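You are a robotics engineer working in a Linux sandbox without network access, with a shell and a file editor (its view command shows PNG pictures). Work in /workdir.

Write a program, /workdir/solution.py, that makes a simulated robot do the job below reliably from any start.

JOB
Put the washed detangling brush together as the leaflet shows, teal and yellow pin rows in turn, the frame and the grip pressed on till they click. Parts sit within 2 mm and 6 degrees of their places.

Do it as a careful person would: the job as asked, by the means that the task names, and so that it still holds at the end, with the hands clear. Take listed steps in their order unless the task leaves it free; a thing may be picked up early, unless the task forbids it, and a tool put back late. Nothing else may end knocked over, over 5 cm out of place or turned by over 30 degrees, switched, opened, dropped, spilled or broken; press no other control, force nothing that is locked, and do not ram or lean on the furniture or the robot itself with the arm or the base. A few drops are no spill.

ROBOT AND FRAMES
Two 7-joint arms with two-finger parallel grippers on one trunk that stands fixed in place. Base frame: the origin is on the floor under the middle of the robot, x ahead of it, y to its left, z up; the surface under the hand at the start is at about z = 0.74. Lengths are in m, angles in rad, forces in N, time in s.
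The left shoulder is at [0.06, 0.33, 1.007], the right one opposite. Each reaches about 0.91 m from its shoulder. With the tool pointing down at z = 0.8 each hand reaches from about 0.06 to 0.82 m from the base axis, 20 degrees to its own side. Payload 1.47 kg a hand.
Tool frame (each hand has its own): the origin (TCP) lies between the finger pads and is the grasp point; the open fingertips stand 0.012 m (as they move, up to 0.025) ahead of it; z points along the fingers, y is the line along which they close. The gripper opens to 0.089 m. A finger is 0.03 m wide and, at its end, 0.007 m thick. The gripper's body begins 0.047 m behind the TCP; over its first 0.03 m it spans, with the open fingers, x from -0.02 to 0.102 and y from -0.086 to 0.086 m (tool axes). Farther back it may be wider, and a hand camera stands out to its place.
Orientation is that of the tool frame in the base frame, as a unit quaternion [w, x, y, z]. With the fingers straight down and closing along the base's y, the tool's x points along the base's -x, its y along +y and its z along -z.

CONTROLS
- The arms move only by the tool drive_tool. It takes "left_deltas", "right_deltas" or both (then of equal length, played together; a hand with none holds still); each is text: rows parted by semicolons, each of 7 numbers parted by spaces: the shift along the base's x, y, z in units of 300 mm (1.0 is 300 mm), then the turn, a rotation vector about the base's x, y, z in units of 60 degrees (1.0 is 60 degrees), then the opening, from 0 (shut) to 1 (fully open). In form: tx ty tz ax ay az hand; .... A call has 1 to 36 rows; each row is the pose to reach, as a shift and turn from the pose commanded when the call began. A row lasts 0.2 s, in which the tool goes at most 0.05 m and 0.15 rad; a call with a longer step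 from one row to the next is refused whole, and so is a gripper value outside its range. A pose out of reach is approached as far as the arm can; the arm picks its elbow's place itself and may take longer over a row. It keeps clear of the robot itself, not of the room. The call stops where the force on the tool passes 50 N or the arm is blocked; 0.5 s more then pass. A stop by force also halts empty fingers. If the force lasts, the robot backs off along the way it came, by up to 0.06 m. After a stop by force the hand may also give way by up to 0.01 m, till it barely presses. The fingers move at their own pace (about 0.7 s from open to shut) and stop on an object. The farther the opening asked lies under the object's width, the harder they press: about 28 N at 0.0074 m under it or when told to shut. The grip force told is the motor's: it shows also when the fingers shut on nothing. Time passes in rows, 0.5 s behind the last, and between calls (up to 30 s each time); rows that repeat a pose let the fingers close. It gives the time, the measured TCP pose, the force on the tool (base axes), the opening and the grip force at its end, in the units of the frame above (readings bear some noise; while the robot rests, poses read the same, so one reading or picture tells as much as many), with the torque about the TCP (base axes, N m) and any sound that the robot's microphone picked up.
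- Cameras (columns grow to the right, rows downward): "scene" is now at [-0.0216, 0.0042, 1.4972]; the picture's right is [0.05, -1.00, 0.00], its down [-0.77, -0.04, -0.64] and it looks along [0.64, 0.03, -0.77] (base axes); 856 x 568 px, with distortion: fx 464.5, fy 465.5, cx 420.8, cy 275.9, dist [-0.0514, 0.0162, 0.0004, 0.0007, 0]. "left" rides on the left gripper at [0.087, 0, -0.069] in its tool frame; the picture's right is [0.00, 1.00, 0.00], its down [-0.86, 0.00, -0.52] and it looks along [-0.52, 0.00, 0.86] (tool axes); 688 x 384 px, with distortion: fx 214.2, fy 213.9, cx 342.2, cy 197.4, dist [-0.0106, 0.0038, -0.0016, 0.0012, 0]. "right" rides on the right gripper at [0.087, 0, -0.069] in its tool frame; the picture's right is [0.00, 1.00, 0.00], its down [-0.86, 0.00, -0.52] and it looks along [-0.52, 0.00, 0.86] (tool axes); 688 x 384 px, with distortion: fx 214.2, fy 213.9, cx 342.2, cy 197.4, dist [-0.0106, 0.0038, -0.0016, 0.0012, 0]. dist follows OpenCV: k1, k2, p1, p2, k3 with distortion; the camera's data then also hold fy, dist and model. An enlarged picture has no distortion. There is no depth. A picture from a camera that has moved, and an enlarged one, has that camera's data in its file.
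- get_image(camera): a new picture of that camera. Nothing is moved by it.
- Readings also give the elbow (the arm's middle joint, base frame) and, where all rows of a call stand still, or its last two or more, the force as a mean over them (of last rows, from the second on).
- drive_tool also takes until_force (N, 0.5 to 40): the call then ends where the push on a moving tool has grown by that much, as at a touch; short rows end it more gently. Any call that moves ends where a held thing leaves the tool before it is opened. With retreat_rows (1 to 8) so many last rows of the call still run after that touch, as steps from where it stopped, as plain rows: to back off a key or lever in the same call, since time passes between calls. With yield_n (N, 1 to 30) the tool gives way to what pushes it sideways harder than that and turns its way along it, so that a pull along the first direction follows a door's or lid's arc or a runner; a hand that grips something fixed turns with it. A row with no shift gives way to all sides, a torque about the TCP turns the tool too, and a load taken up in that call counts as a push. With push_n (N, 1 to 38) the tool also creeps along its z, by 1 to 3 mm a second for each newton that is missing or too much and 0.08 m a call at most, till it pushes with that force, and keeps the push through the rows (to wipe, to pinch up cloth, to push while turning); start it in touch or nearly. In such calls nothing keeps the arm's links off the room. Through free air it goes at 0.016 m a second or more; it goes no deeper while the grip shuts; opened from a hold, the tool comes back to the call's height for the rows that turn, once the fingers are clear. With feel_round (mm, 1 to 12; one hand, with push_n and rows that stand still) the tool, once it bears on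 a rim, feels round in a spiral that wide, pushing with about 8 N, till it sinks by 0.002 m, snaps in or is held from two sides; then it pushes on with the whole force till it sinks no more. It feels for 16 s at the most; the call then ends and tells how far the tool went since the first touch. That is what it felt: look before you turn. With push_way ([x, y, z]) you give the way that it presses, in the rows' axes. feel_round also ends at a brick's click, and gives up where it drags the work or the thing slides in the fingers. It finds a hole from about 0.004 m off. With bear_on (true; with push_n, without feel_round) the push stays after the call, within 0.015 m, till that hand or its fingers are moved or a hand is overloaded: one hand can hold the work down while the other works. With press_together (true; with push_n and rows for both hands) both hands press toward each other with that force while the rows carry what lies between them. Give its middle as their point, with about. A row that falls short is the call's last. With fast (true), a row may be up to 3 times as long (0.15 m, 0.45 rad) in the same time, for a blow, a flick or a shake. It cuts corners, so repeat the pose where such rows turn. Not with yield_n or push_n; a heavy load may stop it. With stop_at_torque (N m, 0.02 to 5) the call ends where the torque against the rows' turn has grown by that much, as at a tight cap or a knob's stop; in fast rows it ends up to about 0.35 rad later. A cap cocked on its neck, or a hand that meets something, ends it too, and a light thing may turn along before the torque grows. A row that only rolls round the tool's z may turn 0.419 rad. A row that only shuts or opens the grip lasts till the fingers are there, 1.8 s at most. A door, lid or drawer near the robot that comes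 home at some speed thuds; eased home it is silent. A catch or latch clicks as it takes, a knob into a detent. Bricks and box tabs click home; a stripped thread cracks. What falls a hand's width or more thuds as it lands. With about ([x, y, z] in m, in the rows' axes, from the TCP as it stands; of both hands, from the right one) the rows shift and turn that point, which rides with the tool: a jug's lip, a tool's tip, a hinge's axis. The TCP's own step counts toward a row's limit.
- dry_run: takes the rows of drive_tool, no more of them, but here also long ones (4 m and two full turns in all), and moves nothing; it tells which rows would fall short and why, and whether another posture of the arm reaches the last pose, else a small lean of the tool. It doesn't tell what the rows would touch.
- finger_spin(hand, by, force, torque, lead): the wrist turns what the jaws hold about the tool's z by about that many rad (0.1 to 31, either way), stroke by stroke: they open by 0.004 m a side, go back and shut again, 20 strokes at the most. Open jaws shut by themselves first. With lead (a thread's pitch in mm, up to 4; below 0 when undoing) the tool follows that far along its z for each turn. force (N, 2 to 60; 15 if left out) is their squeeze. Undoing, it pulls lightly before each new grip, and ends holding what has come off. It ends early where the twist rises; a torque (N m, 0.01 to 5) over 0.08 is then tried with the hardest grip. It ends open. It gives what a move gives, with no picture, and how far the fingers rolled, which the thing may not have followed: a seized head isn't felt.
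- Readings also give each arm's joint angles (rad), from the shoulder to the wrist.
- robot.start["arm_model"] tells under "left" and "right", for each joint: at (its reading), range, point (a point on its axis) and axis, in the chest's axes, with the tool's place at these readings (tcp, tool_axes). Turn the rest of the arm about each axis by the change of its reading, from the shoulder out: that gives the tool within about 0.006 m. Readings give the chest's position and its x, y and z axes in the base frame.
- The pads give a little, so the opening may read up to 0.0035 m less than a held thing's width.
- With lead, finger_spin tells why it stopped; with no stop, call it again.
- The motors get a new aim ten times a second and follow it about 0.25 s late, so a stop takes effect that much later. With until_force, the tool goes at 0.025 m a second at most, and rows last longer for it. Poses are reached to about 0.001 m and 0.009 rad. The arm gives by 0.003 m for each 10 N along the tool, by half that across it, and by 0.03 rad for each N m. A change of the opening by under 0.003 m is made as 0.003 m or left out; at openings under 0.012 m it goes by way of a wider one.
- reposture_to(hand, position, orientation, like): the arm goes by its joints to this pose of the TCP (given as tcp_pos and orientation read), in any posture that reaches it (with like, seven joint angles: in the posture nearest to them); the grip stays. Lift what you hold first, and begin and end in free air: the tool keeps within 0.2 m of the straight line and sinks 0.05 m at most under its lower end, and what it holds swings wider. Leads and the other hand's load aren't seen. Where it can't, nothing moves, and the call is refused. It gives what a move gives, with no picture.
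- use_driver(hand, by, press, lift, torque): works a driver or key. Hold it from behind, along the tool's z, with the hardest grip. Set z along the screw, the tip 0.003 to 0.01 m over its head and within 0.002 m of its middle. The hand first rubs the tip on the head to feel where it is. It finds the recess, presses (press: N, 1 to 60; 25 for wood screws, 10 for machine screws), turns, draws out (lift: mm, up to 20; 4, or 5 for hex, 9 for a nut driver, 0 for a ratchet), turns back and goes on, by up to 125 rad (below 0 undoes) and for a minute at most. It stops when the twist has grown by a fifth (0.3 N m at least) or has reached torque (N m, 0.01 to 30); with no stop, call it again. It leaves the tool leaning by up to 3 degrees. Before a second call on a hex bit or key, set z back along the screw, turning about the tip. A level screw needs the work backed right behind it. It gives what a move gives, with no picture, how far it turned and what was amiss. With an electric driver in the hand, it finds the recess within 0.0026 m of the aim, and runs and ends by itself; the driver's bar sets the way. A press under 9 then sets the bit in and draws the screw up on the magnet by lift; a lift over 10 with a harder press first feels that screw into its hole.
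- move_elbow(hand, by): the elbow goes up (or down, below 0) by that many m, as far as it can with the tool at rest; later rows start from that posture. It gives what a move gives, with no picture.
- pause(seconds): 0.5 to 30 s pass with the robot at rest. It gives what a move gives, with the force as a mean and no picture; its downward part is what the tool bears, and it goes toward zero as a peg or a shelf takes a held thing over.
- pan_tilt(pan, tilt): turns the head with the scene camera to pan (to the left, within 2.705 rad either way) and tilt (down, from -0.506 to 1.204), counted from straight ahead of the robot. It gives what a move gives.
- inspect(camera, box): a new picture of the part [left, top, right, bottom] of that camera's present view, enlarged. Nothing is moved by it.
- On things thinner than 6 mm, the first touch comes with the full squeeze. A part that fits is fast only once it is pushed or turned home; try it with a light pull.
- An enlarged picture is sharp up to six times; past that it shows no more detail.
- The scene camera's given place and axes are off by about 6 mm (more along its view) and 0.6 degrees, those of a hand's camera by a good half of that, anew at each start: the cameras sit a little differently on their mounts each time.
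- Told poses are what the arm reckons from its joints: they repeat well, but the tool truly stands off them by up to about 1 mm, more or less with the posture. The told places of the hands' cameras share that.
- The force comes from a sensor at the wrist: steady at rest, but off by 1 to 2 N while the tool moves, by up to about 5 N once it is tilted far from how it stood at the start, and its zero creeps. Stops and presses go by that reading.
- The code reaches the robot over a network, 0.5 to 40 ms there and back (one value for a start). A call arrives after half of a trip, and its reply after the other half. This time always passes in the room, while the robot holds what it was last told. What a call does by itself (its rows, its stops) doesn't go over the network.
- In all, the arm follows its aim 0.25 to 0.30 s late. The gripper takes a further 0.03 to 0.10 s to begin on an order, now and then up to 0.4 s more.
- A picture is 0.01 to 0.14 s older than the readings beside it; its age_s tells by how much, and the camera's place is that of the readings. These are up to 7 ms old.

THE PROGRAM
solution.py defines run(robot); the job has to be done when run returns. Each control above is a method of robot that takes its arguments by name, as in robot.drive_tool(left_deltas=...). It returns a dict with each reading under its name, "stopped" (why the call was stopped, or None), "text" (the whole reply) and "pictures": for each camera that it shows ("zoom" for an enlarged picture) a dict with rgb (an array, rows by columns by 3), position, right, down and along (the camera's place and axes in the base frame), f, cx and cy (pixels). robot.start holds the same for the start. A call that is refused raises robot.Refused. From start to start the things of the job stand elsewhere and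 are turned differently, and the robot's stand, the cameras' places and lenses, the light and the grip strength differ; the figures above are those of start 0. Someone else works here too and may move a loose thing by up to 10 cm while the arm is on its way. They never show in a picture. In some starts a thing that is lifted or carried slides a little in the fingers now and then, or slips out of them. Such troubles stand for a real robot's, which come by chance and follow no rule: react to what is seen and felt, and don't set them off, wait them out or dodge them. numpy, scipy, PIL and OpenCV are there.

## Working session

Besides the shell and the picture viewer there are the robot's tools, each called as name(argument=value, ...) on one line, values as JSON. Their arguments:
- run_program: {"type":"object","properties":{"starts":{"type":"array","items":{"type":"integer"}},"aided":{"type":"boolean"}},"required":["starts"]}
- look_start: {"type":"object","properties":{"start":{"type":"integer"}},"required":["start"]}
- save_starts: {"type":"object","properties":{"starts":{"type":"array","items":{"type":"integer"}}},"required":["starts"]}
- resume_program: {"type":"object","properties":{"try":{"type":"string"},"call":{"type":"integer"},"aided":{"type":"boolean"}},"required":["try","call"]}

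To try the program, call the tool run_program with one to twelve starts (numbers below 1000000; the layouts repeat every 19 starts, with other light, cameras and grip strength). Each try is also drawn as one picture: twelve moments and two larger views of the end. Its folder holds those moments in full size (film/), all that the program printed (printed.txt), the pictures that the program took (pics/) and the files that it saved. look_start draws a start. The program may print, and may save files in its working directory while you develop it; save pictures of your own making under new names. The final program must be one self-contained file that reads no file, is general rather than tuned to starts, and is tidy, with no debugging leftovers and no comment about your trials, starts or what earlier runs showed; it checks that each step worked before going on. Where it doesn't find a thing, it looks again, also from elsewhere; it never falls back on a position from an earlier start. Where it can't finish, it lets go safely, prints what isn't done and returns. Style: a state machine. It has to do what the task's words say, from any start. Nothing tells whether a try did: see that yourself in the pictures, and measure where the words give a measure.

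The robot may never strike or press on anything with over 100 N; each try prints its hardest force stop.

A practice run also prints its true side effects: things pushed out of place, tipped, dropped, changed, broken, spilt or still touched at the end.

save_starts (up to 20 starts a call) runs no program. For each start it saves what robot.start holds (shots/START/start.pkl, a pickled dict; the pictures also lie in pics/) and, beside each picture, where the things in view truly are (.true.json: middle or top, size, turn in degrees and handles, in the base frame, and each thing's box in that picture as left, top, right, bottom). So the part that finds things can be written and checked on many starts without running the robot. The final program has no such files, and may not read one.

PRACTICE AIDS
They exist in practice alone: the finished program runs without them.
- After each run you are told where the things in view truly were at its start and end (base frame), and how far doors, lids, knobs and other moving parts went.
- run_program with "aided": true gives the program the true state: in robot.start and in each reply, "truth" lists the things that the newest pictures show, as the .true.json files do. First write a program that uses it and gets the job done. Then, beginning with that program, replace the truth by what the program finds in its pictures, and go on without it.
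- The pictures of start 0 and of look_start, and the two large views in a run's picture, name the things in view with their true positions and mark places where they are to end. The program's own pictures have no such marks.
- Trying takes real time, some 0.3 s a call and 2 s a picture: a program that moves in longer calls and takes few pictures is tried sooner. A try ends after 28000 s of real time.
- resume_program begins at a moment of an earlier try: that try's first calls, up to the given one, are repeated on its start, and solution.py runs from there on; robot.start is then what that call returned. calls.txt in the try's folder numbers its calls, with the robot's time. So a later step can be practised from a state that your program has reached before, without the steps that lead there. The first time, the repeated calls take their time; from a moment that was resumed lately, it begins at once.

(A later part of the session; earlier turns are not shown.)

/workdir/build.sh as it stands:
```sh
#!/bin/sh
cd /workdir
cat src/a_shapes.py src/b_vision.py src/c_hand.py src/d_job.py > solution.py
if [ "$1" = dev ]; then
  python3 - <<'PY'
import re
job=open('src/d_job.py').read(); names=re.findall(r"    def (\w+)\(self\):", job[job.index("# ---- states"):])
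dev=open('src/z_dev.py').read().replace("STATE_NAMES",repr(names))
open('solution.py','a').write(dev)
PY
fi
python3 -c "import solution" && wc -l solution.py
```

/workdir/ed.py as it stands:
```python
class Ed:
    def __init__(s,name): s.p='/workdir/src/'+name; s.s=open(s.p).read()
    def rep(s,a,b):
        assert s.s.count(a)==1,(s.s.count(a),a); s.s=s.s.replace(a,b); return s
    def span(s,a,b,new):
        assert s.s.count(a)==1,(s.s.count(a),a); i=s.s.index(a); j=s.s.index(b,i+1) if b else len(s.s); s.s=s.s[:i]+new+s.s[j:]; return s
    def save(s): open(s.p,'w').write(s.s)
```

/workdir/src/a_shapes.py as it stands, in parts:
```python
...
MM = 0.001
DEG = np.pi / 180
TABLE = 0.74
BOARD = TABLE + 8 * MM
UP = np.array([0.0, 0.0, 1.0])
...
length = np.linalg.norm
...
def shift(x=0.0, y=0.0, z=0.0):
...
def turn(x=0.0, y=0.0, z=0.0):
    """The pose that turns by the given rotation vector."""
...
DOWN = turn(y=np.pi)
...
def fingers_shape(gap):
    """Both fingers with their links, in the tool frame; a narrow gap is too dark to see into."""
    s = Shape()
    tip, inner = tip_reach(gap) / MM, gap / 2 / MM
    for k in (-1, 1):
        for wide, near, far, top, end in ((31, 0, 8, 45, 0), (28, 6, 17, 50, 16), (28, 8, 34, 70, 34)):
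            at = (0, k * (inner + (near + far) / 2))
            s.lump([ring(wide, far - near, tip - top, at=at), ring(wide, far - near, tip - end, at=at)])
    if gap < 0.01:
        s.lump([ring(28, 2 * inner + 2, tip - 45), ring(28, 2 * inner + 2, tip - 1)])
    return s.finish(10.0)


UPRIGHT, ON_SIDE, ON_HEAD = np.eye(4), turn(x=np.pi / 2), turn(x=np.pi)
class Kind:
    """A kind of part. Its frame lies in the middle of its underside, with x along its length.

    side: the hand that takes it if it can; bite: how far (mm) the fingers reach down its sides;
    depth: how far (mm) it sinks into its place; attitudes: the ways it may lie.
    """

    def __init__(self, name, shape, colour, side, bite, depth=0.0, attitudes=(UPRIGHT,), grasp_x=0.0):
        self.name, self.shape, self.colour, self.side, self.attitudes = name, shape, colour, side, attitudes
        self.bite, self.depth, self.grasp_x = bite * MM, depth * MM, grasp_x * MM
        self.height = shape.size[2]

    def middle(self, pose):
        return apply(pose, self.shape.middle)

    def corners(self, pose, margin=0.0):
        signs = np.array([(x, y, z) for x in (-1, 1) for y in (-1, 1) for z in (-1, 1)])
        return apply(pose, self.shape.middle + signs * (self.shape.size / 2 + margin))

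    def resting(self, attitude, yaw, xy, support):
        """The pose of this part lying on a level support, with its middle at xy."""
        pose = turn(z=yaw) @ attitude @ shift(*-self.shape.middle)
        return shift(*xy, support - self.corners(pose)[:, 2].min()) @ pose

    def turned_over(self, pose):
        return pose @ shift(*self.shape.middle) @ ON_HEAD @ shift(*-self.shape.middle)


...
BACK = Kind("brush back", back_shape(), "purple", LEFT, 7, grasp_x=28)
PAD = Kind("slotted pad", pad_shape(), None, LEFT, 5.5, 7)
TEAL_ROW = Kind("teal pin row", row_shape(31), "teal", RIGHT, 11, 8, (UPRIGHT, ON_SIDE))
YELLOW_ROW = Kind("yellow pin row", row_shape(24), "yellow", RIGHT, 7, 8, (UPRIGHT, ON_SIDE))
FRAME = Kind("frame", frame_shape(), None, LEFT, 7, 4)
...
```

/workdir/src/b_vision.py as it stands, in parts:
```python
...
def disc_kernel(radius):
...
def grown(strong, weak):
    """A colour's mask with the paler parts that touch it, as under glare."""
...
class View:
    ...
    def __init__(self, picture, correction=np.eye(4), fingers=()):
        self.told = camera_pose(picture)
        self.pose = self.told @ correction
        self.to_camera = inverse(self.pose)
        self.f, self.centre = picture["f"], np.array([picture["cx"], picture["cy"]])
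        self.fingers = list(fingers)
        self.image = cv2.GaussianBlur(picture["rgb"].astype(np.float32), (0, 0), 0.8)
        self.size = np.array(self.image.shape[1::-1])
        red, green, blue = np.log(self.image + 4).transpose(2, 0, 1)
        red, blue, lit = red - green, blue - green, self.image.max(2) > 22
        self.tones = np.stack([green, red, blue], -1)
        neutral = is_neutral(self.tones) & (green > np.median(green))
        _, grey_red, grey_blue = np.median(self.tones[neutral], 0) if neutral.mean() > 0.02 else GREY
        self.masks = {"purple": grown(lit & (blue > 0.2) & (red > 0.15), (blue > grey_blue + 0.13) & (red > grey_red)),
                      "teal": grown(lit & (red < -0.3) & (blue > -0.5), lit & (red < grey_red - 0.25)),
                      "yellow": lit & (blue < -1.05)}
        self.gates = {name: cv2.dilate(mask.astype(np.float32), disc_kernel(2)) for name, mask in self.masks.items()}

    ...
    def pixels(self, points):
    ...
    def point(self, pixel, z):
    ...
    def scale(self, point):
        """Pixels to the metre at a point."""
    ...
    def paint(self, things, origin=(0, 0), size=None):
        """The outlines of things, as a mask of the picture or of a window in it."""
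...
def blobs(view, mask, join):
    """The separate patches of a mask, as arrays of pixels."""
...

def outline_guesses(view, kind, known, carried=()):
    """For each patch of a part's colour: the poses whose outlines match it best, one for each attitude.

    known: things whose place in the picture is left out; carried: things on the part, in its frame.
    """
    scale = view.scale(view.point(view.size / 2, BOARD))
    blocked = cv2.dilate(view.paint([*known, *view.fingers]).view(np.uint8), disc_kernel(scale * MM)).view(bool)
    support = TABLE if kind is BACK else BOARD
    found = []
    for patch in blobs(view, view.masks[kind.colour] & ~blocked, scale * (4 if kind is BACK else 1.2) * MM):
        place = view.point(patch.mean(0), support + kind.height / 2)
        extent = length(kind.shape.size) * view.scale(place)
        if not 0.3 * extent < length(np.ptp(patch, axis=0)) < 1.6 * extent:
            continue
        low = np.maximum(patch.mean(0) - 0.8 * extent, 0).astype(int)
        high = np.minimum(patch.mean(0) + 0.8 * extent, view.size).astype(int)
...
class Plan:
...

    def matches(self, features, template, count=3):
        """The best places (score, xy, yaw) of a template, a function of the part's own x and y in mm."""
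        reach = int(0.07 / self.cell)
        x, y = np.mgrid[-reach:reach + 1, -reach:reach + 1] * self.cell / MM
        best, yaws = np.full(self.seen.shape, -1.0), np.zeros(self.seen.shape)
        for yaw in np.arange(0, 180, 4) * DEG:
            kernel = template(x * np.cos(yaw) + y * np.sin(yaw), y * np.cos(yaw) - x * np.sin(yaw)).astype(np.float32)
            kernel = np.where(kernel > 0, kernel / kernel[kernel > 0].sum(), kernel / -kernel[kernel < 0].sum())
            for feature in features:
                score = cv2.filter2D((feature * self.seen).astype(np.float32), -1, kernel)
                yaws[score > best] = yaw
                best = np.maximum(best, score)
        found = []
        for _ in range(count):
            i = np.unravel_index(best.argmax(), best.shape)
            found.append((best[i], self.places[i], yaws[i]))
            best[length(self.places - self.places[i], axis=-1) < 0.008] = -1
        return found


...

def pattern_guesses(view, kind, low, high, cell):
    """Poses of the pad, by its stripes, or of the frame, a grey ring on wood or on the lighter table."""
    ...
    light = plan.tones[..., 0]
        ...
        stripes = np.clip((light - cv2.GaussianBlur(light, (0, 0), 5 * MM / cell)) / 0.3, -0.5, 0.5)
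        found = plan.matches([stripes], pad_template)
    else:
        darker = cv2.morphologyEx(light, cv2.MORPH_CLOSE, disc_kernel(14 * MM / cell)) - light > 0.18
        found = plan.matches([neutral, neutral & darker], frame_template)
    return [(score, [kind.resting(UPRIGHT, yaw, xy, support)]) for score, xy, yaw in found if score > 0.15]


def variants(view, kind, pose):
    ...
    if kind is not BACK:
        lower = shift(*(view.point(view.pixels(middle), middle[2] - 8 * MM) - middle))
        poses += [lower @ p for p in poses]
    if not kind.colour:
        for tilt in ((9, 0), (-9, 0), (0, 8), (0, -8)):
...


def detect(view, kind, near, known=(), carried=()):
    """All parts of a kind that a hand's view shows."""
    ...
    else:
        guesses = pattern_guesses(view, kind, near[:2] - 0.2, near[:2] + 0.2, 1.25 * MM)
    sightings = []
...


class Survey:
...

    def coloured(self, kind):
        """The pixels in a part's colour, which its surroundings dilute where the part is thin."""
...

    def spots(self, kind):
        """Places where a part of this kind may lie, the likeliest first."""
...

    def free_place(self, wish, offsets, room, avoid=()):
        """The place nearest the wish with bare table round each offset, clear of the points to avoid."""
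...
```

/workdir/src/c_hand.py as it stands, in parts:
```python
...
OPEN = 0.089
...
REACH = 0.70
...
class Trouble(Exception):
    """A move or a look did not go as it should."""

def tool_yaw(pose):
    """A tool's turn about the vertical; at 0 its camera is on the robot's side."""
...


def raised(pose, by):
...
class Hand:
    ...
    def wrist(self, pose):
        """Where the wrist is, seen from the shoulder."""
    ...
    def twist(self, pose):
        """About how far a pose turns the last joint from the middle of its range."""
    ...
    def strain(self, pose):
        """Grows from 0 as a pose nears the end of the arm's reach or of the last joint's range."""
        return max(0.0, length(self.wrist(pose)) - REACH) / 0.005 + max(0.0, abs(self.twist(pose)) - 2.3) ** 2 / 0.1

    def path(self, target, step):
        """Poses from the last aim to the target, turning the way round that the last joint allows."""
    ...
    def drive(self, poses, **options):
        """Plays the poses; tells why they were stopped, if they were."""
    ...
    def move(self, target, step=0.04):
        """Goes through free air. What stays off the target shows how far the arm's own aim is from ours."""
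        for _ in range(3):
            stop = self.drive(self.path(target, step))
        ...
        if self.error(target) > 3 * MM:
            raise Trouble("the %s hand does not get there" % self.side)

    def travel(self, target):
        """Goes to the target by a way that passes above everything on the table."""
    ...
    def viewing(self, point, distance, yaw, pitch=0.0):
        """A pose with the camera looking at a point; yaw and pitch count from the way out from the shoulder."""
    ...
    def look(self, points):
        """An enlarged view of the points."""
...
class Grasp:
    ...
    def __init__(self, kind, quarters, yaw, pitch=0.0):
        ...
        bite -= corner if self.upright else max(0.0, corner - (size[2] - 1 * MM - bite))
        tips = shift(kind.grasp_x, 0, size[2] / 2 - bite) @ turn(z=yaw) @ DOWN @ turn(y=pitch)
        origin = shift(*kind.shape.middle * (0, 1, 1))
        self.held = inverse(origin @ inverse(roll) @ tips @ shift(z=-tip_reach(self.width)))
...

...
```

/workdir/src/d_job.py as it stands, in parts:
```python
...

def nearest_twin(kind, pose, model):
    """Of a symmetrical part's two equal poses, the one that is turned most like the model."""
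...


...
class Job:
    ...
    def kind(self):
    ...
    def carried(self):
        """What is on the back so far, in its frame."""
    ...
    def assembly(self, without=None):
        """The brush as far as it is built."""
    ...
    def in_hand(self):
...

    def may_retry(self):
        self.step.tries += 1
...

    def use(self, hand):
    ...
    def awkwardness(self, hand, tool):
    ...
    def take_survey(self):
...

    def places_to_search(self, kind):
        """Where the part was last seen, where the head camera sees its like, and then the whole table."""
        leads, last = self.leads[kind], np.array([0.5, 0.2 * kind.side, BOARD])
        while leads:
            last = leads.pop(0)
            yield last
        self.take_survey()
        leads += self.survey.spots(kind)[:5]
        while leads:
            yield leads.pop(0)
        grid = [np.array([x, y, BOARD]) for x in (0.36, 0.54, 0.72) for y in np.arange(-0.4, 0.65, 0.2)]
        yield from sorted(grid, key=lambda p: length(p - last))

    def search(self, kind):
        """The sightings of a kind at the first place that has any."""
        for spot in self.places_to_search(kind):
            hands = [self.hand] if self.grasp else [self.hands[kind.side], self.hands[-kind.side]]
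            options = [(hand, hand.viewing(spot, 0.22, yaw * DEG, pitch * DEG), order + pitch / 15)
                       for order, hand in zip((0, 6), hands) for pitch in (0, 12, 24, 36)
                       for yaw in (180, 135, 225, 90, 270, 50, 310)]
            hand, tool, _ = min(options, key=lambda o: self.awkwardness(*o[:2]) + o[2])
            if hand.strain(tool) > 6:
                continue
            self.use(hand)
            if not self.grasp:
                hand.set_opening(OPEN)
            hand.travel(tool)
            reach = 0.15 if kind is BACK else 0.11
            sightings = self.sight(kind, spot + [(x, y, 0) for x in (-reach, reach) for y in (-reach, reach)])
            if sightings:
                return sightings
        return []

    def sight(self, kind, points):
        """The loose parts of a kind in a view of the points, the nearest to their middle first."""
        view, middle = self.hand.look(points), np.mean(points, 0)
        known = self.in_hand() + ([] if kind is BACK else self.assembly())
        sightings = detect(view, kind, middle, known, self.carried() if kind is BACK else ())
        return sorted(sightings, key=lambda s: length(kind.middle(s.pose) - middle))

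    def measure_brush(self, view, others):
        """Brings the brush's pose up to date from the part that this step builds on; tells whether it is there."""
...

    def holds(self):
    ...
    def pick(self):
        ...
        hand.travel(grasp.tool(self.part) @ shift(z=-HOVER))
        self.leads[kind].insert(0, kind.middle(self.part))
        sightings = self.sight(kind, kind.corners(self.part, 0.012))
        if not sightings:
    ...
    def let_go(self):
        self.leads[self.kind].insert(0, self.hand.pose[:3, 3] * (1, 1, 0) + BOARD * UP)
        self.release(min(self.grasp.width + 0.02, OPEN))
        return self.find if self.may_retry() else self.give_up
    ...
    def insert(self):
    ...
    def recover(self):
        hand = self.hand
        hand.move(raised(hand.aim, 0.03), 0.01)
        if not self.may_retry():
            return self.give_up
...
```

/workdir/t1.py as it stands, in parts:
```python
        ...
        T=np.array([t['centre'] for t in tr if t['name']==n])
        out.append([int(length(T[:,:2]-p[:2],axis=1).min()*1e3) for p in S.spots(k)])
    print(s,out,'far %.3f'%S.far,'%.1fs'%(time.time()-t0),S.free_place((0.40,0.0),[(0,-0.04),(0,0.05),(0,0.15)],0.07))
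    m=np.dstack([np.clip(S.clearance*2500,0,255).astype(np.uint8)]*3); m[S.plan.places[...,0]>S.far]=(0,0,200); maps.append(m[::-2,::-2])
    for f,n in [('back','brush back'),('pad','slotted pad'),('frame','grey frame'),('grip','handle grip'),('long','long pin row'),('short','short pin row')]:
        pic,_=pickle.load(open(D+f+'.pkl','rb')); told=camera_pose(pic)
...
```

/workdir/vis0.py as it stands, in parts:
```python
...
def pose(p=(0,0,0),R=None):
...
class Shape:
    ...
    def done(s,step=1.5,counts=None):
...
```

```bash
cd /workdir; cut -c1-200 runs/011_start0/log.txt
```

```text
      v1 detect yellow pin row [ 622.4 -193.   761.3] y-1.2 l0.7 s0.77 c0.99 err [-0.6 -1.   1.3]
      v1 detect yellow pin row [ 617.8 -250.1  757. ] y-2.4 l3.9 s0.70 c0.99 err [-3.2 -3.1 -3. ]
      v1 detect yellow pin row [ 623.2 -137.9  760.4] y-1.2 l1.1 s0.68 c0.85 err [-0.8 -0.9  0.4]
10 -3.5 30 gap 0.0 0.0 [0.3 0.2 2.4] [ 0.1 -0.2  0.9]
10 -1.5 30 gap 2.4 2.4 [-0.2  0.   0.4] [-0.4 -0.1 -0.1]
0 7 0 gap 4.4 4.4 [-0.1 -0.2  0.6] [0.1 0.5 0. ]
0 5 0 gap 4.4 4.4 [-0.2 -0.1  0.8] [-0.2  0.1 -0.3]
0 3 0 gap 0.0 0.0 [-0.1  0.2  3.6] [ 0.6 -0.1  1.8]
-8 3 0 gap 0.0 0.0 [0.  0.  4.1] [0.5 0.5 1.6]
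-8 2 0 gap 0.0 0.0 [0.2 0.3 2. ] [0.5 0.  0.7]
-8 1 0 gap 0.0 0.0 [-0.3 -0.1  0.5] [ 0.2 -0.2  0. ]
-8 7 0 gap 4.4 4.4 [-0.1  0.1  0.4] [ 0.3 -0.2  0.3]
-29 7 0 gap 0.0 0.0 [0.2 0.2 0.1] [ 0.1 -0.3 -0.6]
-30 7 0 gap 0.0 0.0 [-0.1 -0.1  0.2] [-0.1 -0.1 -0.1]
-31 7 0 gap 0.0 0.0 [-0.1  0.   0.4] [0.2 0.1 0.1]
-32 7 0 gap 0.0 0.0 [ 0.  -0.3  0.4] [-0.7 -0.  -0.3]
-33 7 0 gap 0.0 0.0 [0.  0.1 0.4] [-0.5  0.5  0.4]
30 7 0 gap 4.4 4.4 [-0.2  0.1  0.5] [-0.2  0.2 -0.3]
31 7 0 gap 4.4 4.4 [-0.3 -0.2  0.4] [-0.2 -0.2  0.1]
32 7 0 gap 4.4 4.4 [ 0.1 -0.1  0.2] [ 0.2 -0.1  0.2]
-31 13 0 gap 0.0 0.0 [-0.2  0.1  0.2] [-0.4  0.  -0.1]
-32 13 0 gap 0.0 0.0 [ 0.  -0.1  0.2] [-0.2 -0.   0. ]
-33 13 0 gap 0.0 0.0 [-0.2  0.1  0.3] [ 0.3  0.1 -0.4]
      v5 detect yellow pin row [ 628.2 -192.6  761.2] y-1.3 l1.0 s0.72 c0.97 err [ 0.2 -0.6  1.2]
      v5 detect yellow pin row [ 617.9 -249.7  756.8] y-2.4 l3.8 s0.69 c1.00 err [-4.1 -2.7 -3.2]
      v5 detect yellow pin row [ 623.2 -137.6  760.2] y-1.2 l1.0 s0.68 c0.84 err [-0.8 -0.6  0.2]
```

```bash
cd /workdir; python3 - <<'EOF'
from ed import Ed
e=Ed('a_shapes.py')
e.rep('''    depth: how far (mm) it sinks into its place; attitudes: the ways it may lie.
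''','''    depth: how far (mm) it sinks into its place; attitudes: the ways it may lie;
    grasp_x: where (mm) along its length it is taken.
''')
e.rep('RIGHT, 11, 8, (UPRIGHT, ON_SIDE))','RIGHT, 12, 8, (UPRIGHT, ON_SIDE), grasp_x=8)')
e.rep('RIGHT, 7, 8, (UPRIGHT, ON_SIDE))','RIGHT, 8.5, 8, (UPRIGHT, ON_SIDE), grasp_x=8)')
e.rep('(28, 6, 17, 50, 16)','(28, 6, 16, 50, 11)')
e.save()
e=Ed('c_hand.py')
e.rep('''        tips = shift(kind.grasp_x, 0, size[2] / 2 - bite) @ turn(z=yaw) @ DOWN @ turn(y=pitch)
''','''        x = kind.grasp_x * (1 if kind is BACK else np.cos(yaw))
        tips = shift(x, 0, size[2] / 2 - bite) @ turn(z=yaw) @ DOWN @ turn(y=pitch)
''')
e.rep('''        """Grows from 0 as a pose nears the end of the arm's reach or of the last joint's range."""
        return max(0.0, length(self.wrist(pose)) - REACH) / 0.005 + max(0.0, abs(self.twist(pose)) - 2.3) ** 2 / 0.1
''','''        """Grows from 0 as a pose nears the end of the arm's reach, the trunk, or the end of the last joint's range."""
        x, y, _ = wrist = self.wrist(pose)
        cramped = max(0.0, 0.24 - x) + max(0.0, -self.sign * y - 0.42)
        return (max(0.0, length(wrist) - REACH) / 0.005 + cramped / 0.02
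                + max(0.0, abs(self.twist(pose)) - 2.3) ** 2 / 0.1)
''')
e.save()
e=Ed('b_vision.py')
e.rep('''        self.masks = {''','''        coarse = np.clip(self.tones[::4, ::4] * 60 + 128, 0, 255).astype(np.uint8)
        self.around = (cv2.resize(cv2.medianBlur(coarse, 21), tuple(self.size)) - 128.0) / 60
        self.masks = {''')
e.rep('''"yellow": lit & (blue < -1.05)}''','''"yellow": grown(lit & (blue < -1.05), lit & (blue < np.minimum(2.2 * self.around[..., 2], -0.4) - 0.2))}''')
e.rep('''def outline_guesses(''','''def covered(view, known):
    """The pixels in which no loose part is looked for: those of the fingers and of the known upper parts."""
    things = [thing for thing in known if thing[0] not in (BACK.shape, PAD.shape)]
    margin = view.scale(view.point(view.size / 2, BOARD)) * MM
    return cv2.dilate(view.paint([*things, *view.fingers]).view(np.uint8), disc_kernel(margin)).view(bool)


def outline_guesses(''')
e.span('    blocked = cv2.dilate(view.paint([*known','    support = TABLE if kind is BACK','    blocked = covered(view, known)\n')
e.rep('''        lower = shift(*(view.point(view.pixels(middle), middle[2] - 8 * MM) - middle))
        poses += [lower @ p for p in poses]
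''','''        levels = [shift(*view.point(view.pixels(middle), middle[2] + z * MM) - middle) for z in (-8, 10)]
        poses += [level @ p for p in poses for level in levels]
''')
e.rep('''def detect(view''','''def spots(view, kind, known, low, high, cell):
    """Places between low and high where a view may show a part of this kind, the likeliest first."""
    if kind.colour:
        _, red, blue = view.tones.transpose(2, 0, 1)
        _, red_around, blue_around = view.around.transpose(2, 0, 1)
        diluted = {"teal": (red < np.minimum(red_around - 0.22, 0.03)) & (blue > -0.6) & (red < grey_limit(red_around)),
                   "yellow": blue < np.minimum(blue_around - 0.25, -0.7), "purple": False}[kind.colour]
        mask = (view.masks[kind.colour] | diluted) & (view.image.max(2) > 22) & ~covered(view, known)
        rated = []
        for patch in blobs(view, mask, 2):
            place = view.point(patch.mean(0), BOARD + kind.height / 2)
            outline = np.array([view.point(u, place[2])[:2] for u in cv2.convexHull(patch.astype(np.int32))[:, 0]])
            extent = max(cv2.minAreaRect(outline.astype(np.float32))[1]) / length(kind.shape.size)
            if 0.3 < extent < 1.8:
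                rated.append((abs(np.log(extent)) + 2 * max(0, -kind.side * place[1]), place))
        places = [place for _, place in sorted(rated, key=lambda r: r[0])]
    else:
        places = [poses[0][:3, 3] for _, poses in pattern_guesses(view, kind, low, high, cell, 0.05)]
    return [p for p in places if (p[:2] > low).all() and (p[:2] < high).all()]


def detect(view'''.replace(' & (red < grey_limit(red_around))',''))
e.rep("def matches(self, features, template, count=3):","def matches(self, features, template, apart):")
e.rep('"""The best places (score','"""The three best places (score')
e.rep("for _ in range(count):","for _ in range(3):").rep("axis=-1) < 0.008] = -1","axis=-1) < apart] = -1")
e.rep("def pattern_guesses(view, kind, low, high, cell):","def pattern_guesses(view, kind, low, high, cell, apart):")
e.rep("[stripes], pad_template)","[stripes], pad_template, apart)").rep("darker], frame_template)","darker], frame_template, apart)")
e.rep("near[:2] - 0.2, near[:2] + 0.2, 1.25 * MM)","near[:2] - 0.12, near[:2] + 0.12, 1.25 * MM, 0.008)")
e.rep("if score > 0.15]","if score > 0.1]")
e.span('    def coloured(self','    def free_place','''    def spots(self, kind, known):
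        return spots(self.view, kind, known, self.LOW, (self.far + 0.03, self.HIGH[1]), self.CELL)

''')
e.save()
e=Ed('d_job.py')
e.span('    def places_to_search','    def measure_brush','''    def places_to_search(self, kind):
        """Where the part was last seen, where the head camera sees its like, and then the whole table."""
        leads = self.leads[kind]
        last = leads[0] if leads else np.array([0.5, 0.2 * kind.side, BOARD])
        grid = [np.array([x, y, BOARD]) for x in (0.36, 0.54, 0.72) for y in np.arange(-0.4, 0.65, 0.2)]
        while leads:
            yield leads.pop(0)
        self.take_survey()
        for place in self.survey.spots(kind, self.known(kind))[:5] + sorted(grid, key=lambda p: length(p - last)):
            leads.append(place)
            while leads:
                yield leads.pop(0)

    def go_to_see(self, kind, place):
        """Brings a hand's camera over a place; tells whether that could be done."""
        hands = [self.hand] if self.grasp else [self.hands[kind.side], self.hands[-kind.side]]
        options = [(hand, hand.viewing(place, 0.22, yaw * DEG, pitch * DEG), order + pitch / 15)
                   for order, hand in zip((0, 4), hands) for pitch in (0, 12, 24, 36)
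                   for yaw in (180, 135, 225, 90, 270, 50, 310)]
        hand, tool, _ = min(options, key=lambda o: self.awkwardness(*o[:2]) + o[2])
        if self.awkwardness(hand, tool) > 6:
            return False
        self.use(hand)
        if not self.grasp:
            hand.opening = OPEN
        try:
            hand.travel(tool)
        except OutOfReach:
            pass
        return True

    def search(self, kind):
        """The sightings of a kind at the first place that has any."""
        visited = []
        for place in self.places_to_search(kind):
            if any(length((place - p)[:2]) < 0.04 for p in visited) or not self.go_to_see(kind, place):
                continue
            visited.append(place)
            view = self.hand.look(square(place, 0.15))
            found = spots(view, kind, self.known(kind), place[:2] - 0.2, place[:2] + 0.2, 1.5 * MM)
            for spot in sorted(found[:4 if kind.colour else 1], key=lambda p: length(p - place))[:2]:
                sightings = self.sight(kind, square(spot, 0.6 * length(kind.shape.size) + 0.015))
                if sightings:
                    return sightings
                if kind.colour and len(visited) < 30:
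                    self.leads[kind].append(spot)
        return []

    def sight(self, kind, points):
        """The loose parts of a kind in a view of the points, the nearest to their middle first."""
        view, middle = self.hand.look(points), np.mean(points, 0)
        sightings = detect(view, kind, middle, self.known(kind), self.carried() if kind is BACK else ())
        return sorted(sightings, key=lambda s: length(kind.middle(s.pose) - middle))

''')
e.rep('''    def may_retry''','''    def known(self, kind):
        """The things that are not to be taken for a loose part of this kind."""
        return self.in_hand() + ([] if kind is BACK else self.assembly())

    def may_retry''')
e.rep('''def nearest_twin''','''def square(middle, reach):
    return middle + [(x, y, 0) for x in (-reach, reach) for y in (-reach, reach)]


def nearest_twin''')
e.rep("        self.leads[kind].insert(0, kind.middle(self.part))\n","        self.leads[kind] = [kind.middle(self.part)]\n")
e.rep('''        self.leads[self.kind].insert(0, self.hand.pose[:3, 3] * (1, 1, 0) + BOARD * UP)
''','''        self.leads[self.kind], self.spares[self.kind] = [np.r_[self.hand.pose[:2, 3], BOARD]], []
''')
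e.rep('''        hand.move(raised(hand.aim, 0.03), 0.01)
        if not self.may_retry():''','''        if self.grasp and not self.holds():
            return self.let_go
        hand.drive(hand.path(raised(hand.aim, 0.03), 0.01))
        if not self.may_retry():''')
e.save()
e=Ed('c_hand.py')
e.rep('''def tool_yaw''','''class OutOfReach(Trouble):
    """A move fell short."""


def tool_yaw''').rep('raise Trouble("the %s hand does not','raise OutOfReach("the %s hand does not').save()
EOF
sed -i 's/S.spots(k)/S.spots(k,[])/' t1.py; sed -i 's/^    for f,n in \[/    for f,n in [] and [/' t1.py; python3 t1.py; ./build.sh dev
```

```text
7 [[15], [], [9, 10, 9, 8, 512], [10, 9, 11, 462, 877, 923], [10, 519, 335], [13, 547, 600, 496, 653]] far 0.786 1.7s [0.39 0.  ]
8 [[13], [9], [4, 4, 3, 3, 558], [3, 3, 4, 489], [9, 443, 280], [12, 568, 622, 676, 731]] far 0.774 1.2s [0.37 0.  ]
10 [[22], [12, 60, 47], [7, 8, 7, 9, 545], [10, 9, 9, 566, 550, 531, 706, 826, 811, 528], [13, 320, 269], [16, 595, 539, 650, 706]] far 0.846 1.8s [0.4 0. ]
12 [[19], [50, 8, 711], [13, 17, 15, 19, 591], [16, 15, 17, 536, 503, 553], [12, 405, 347], [13, 673, 779, 725, 621]] far 0.868 1.8s [0.4 0. ]
15 [[20], [25, 27, 77], [6, 6, 7, 6, 589], [6, 5, 7, 516, 607, 627, 691], [11, 299, 390], [8, 718, 610, 772, 665]] far 0.824 1.8s [0.4 0. ]
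17 [[20], [5, 57, 46], [6, 5, 6, 6, 528], [9, 9, 8, 899, 979], [8], [7, 541, 596, 650, 706]] far 0.764 1.2s [ 0.4  -0.01]
1441 solution.py
```

run_program(starts=[0,8], aided=true)

```text
start 0: the program ran to its end; ended at 487 s after 377 calls; force stops 0; side effects: none; picture: runs/012_start0/film.png
truly, at the start (base frame, m): brush back middle [0.582, 0.053, 0.748], turned -141.0 degrees; slotted pad middle [0.479, 0.253, 0.753], turned 159.0 degrees; long pin row middle [0.524, -0.135, 0.763], turned -91.0 degrees; short pin row middle [0.624, -0.137, 0.76], turned -91.0 degrees; long pin row middle [0.523, -0.19, 0.763], turned -91.0 degrees; short pin row middle [0.623, -0.192, 0.76], turned -91.0 degrees; long pin row middle [0.522, -0.245, 0.763], turned -91.0 degrees; short pin row middle [0.621, -0.247, 0.76], turned -91.0 degrees; long pin row middle [0.52, -0.3, 0.763], turned -91.0 degrees; grey frame middle [0.585, 0.314, 0.759], turned -82.0 degrees; handle grip middle [0.729, 0.314, 0.755], turned -164.0 degrees; parts board middle [0.57, 0.342, 0.747], turned -82.0 degrees; parts board middle [0.612, -0.227, 0.747], turned -91.0 degrees
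truly, at the end (base frame, m): brush back middle [0.363, 0.06, 0.748], turned 88.0 degrees; slotted pad middle [0.362, 0.007, 0.753], turned 88.0 degrees; long pin row middle [0.36, -0.032, 0.766], turned -92.0 degrees; short pin row middle [0.361, 0.007, 0.763], turned -92.0 degrees; long pin row middle [0.361, -0.006, 0.766], turned -92.0 degrees; short pin row middle [0.36, -0.019, 0.763], turned -92.0 degrees; long pin row middle [0.362, 0.02, 0.767], turned -92.0 degrees; short pin row middle [0.362, 0.033, 0.763], turned -92.0 degrees; long pin row middle [0.363, 0.045, 0.767], turned -92.0 degrees; grey frame middle [0.393, -0.005, 0.765], turned -92.0 degrees; handle grip middle [0.729, 0.314, 0.755], turned -164.0 degrees; folded teal t-shirt middle [0.453, 0.746, 0.769], turned -89.0 degrees; folded grey t-shirt middle [0.47, 0.751, 0.749], turned -91.0 degrees
pad in the back [-0.6 -0.4  0.8 -0.   0.5 -0.1]
teal pin row in slot 1 [-0.5  0.3  0.4  1.   0.6  0.2]
teal pin row in slot 3 [-0.7  0.   0.8 -0.1  0.4  0.6]
teal pin row in slot 5 [-1.7  0.2  1.9  0.7  1.4  0.3]
teal pin row in slot 7 [-0.5  0.3  0.   0.2  0.4 -0. ]
yellow pin row in slot 2 [ 0.1 -0.   0.4 -0.5  0.3  0. ]
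yellow pin row in slot 4 [ 0.  -0.2  0.4  0.   0.3 -0.4]
yellow pin row in slot 6 [ 0.2  0.   0.4 -0.1  0.1  0. ]
Not done: frame pressed on; grip pressed in
Not done: frame pressed on; grip pressed in

start 8: the program ran to its end; ended at 349 s after 282 calls; force stops 0; side effects: detangler row1 is still touched; picture: runs/012_start8/film.png
truly, at the start (base frame, m): brush back middle [0.564, 0.164, 0.748], turned -138.0 degrees; slotted pad middle [0.477, 0.375, 0.753], turned -164.0 degrees; long pin row middle [0.507, -0.023, 0.763], turned -90.0 degrees; short pin row middle [0.607, -0.024, 0.76], turned -90.0 degrees; long pin row middle [0.507, -0.078, 0.763], turned -90.0 degrees; short pin row middle [0.607, -0.079, 0.76], turned -90.0 degrees; long pin row middle [0.506, -0.133, 0.763], turned -90.0 degrees; short pin row middle [0.606, -0.134, 0.76], turned -90.0 degrees; long pin row middle [0.506, -0.188, 0.763], turned -90.0 degrees; grey frame middle [0.603, 0.462, 0.759], turned -82.0 degrees; handle grip middle [0.652, 0.524, 0.755], turned -96.0 degrees; parts board middle [0.597, -0.114, 0.747], turned -90.0 degrees; parts board middle [0.589, 0.491, 0.747], turned -82.0 degrees; leaflet middle [0.893, 0.204, 0.873], turned -89.0 degrees
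truly, at the end (base frame, m): brush back middle [0.376, 0.048, 0.748], turned 90.0 degrees; slotted pad middle [0.376, -0.005, 0.753], turned 90.0 degrees; long pin row middle [0.377, 0.007, 0.767], turned -90.0 degrees; short pin row middle [0.25, -0.593, 1.052], turned 0.0 degrees; long pin row middle [0.377, -0.018, 0.767], turned -90.0 degrees; short pin row middle [0.607, -0.079, 0.76], turned -90.0 degrees; long pin row middle [0.376, -0.045, 0.767], turned -90.0 degrees; short pin row middle [0.606, -0.134, 0.76], turned -90.0 degrees; long pin row middle [0.376, 0.033, 0.767], turned -90.0 degrees; grey frame middle [0.603, 0.462, 0.759], turned -82.0 degrees; handle grip middle [0.652, 0.524, 0.755], turned -96.0 degrees
pad in the back [-0.1 -0.4  0.6 -0.1  0.4  0.1]
teal pin row in slot 1 [ 0.   0.5 -0.5  1.3  0.7  0.2]
teal pin row in slot 3 [-0.1  0.6 -0.8  1.9  1.1  0.4]
teal pin row in slot 5 [-0.6  0.5 -0.3  1.5  1.5  0.4]
teal pin row in slot 7 [-0.4  0.4 -0.1  1.1  0.6 -0.3]
Not done: yellow pin row in slot 2; yellow pin row in slot 4; yellow pin row in slot 6; frame pressed on; grip pressed in
```

```bash
cd /workdir && wc -l src/* && ls runs | tail -20
```

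```text
  257 src/a_shapes.py
  439 src/b_vision.py
  225 src/c_hand.py
  414 src/d_job.py
  106 src/z_dev.py
 1441 total
002_start0
003_start0
004_start10
004_start12
004_start15
004_start17
004_start7
004_start8
005_start0
006_start0
007_start0
008_start0
009_start0
010_start0
011_start0
012_start0
012_start8
```

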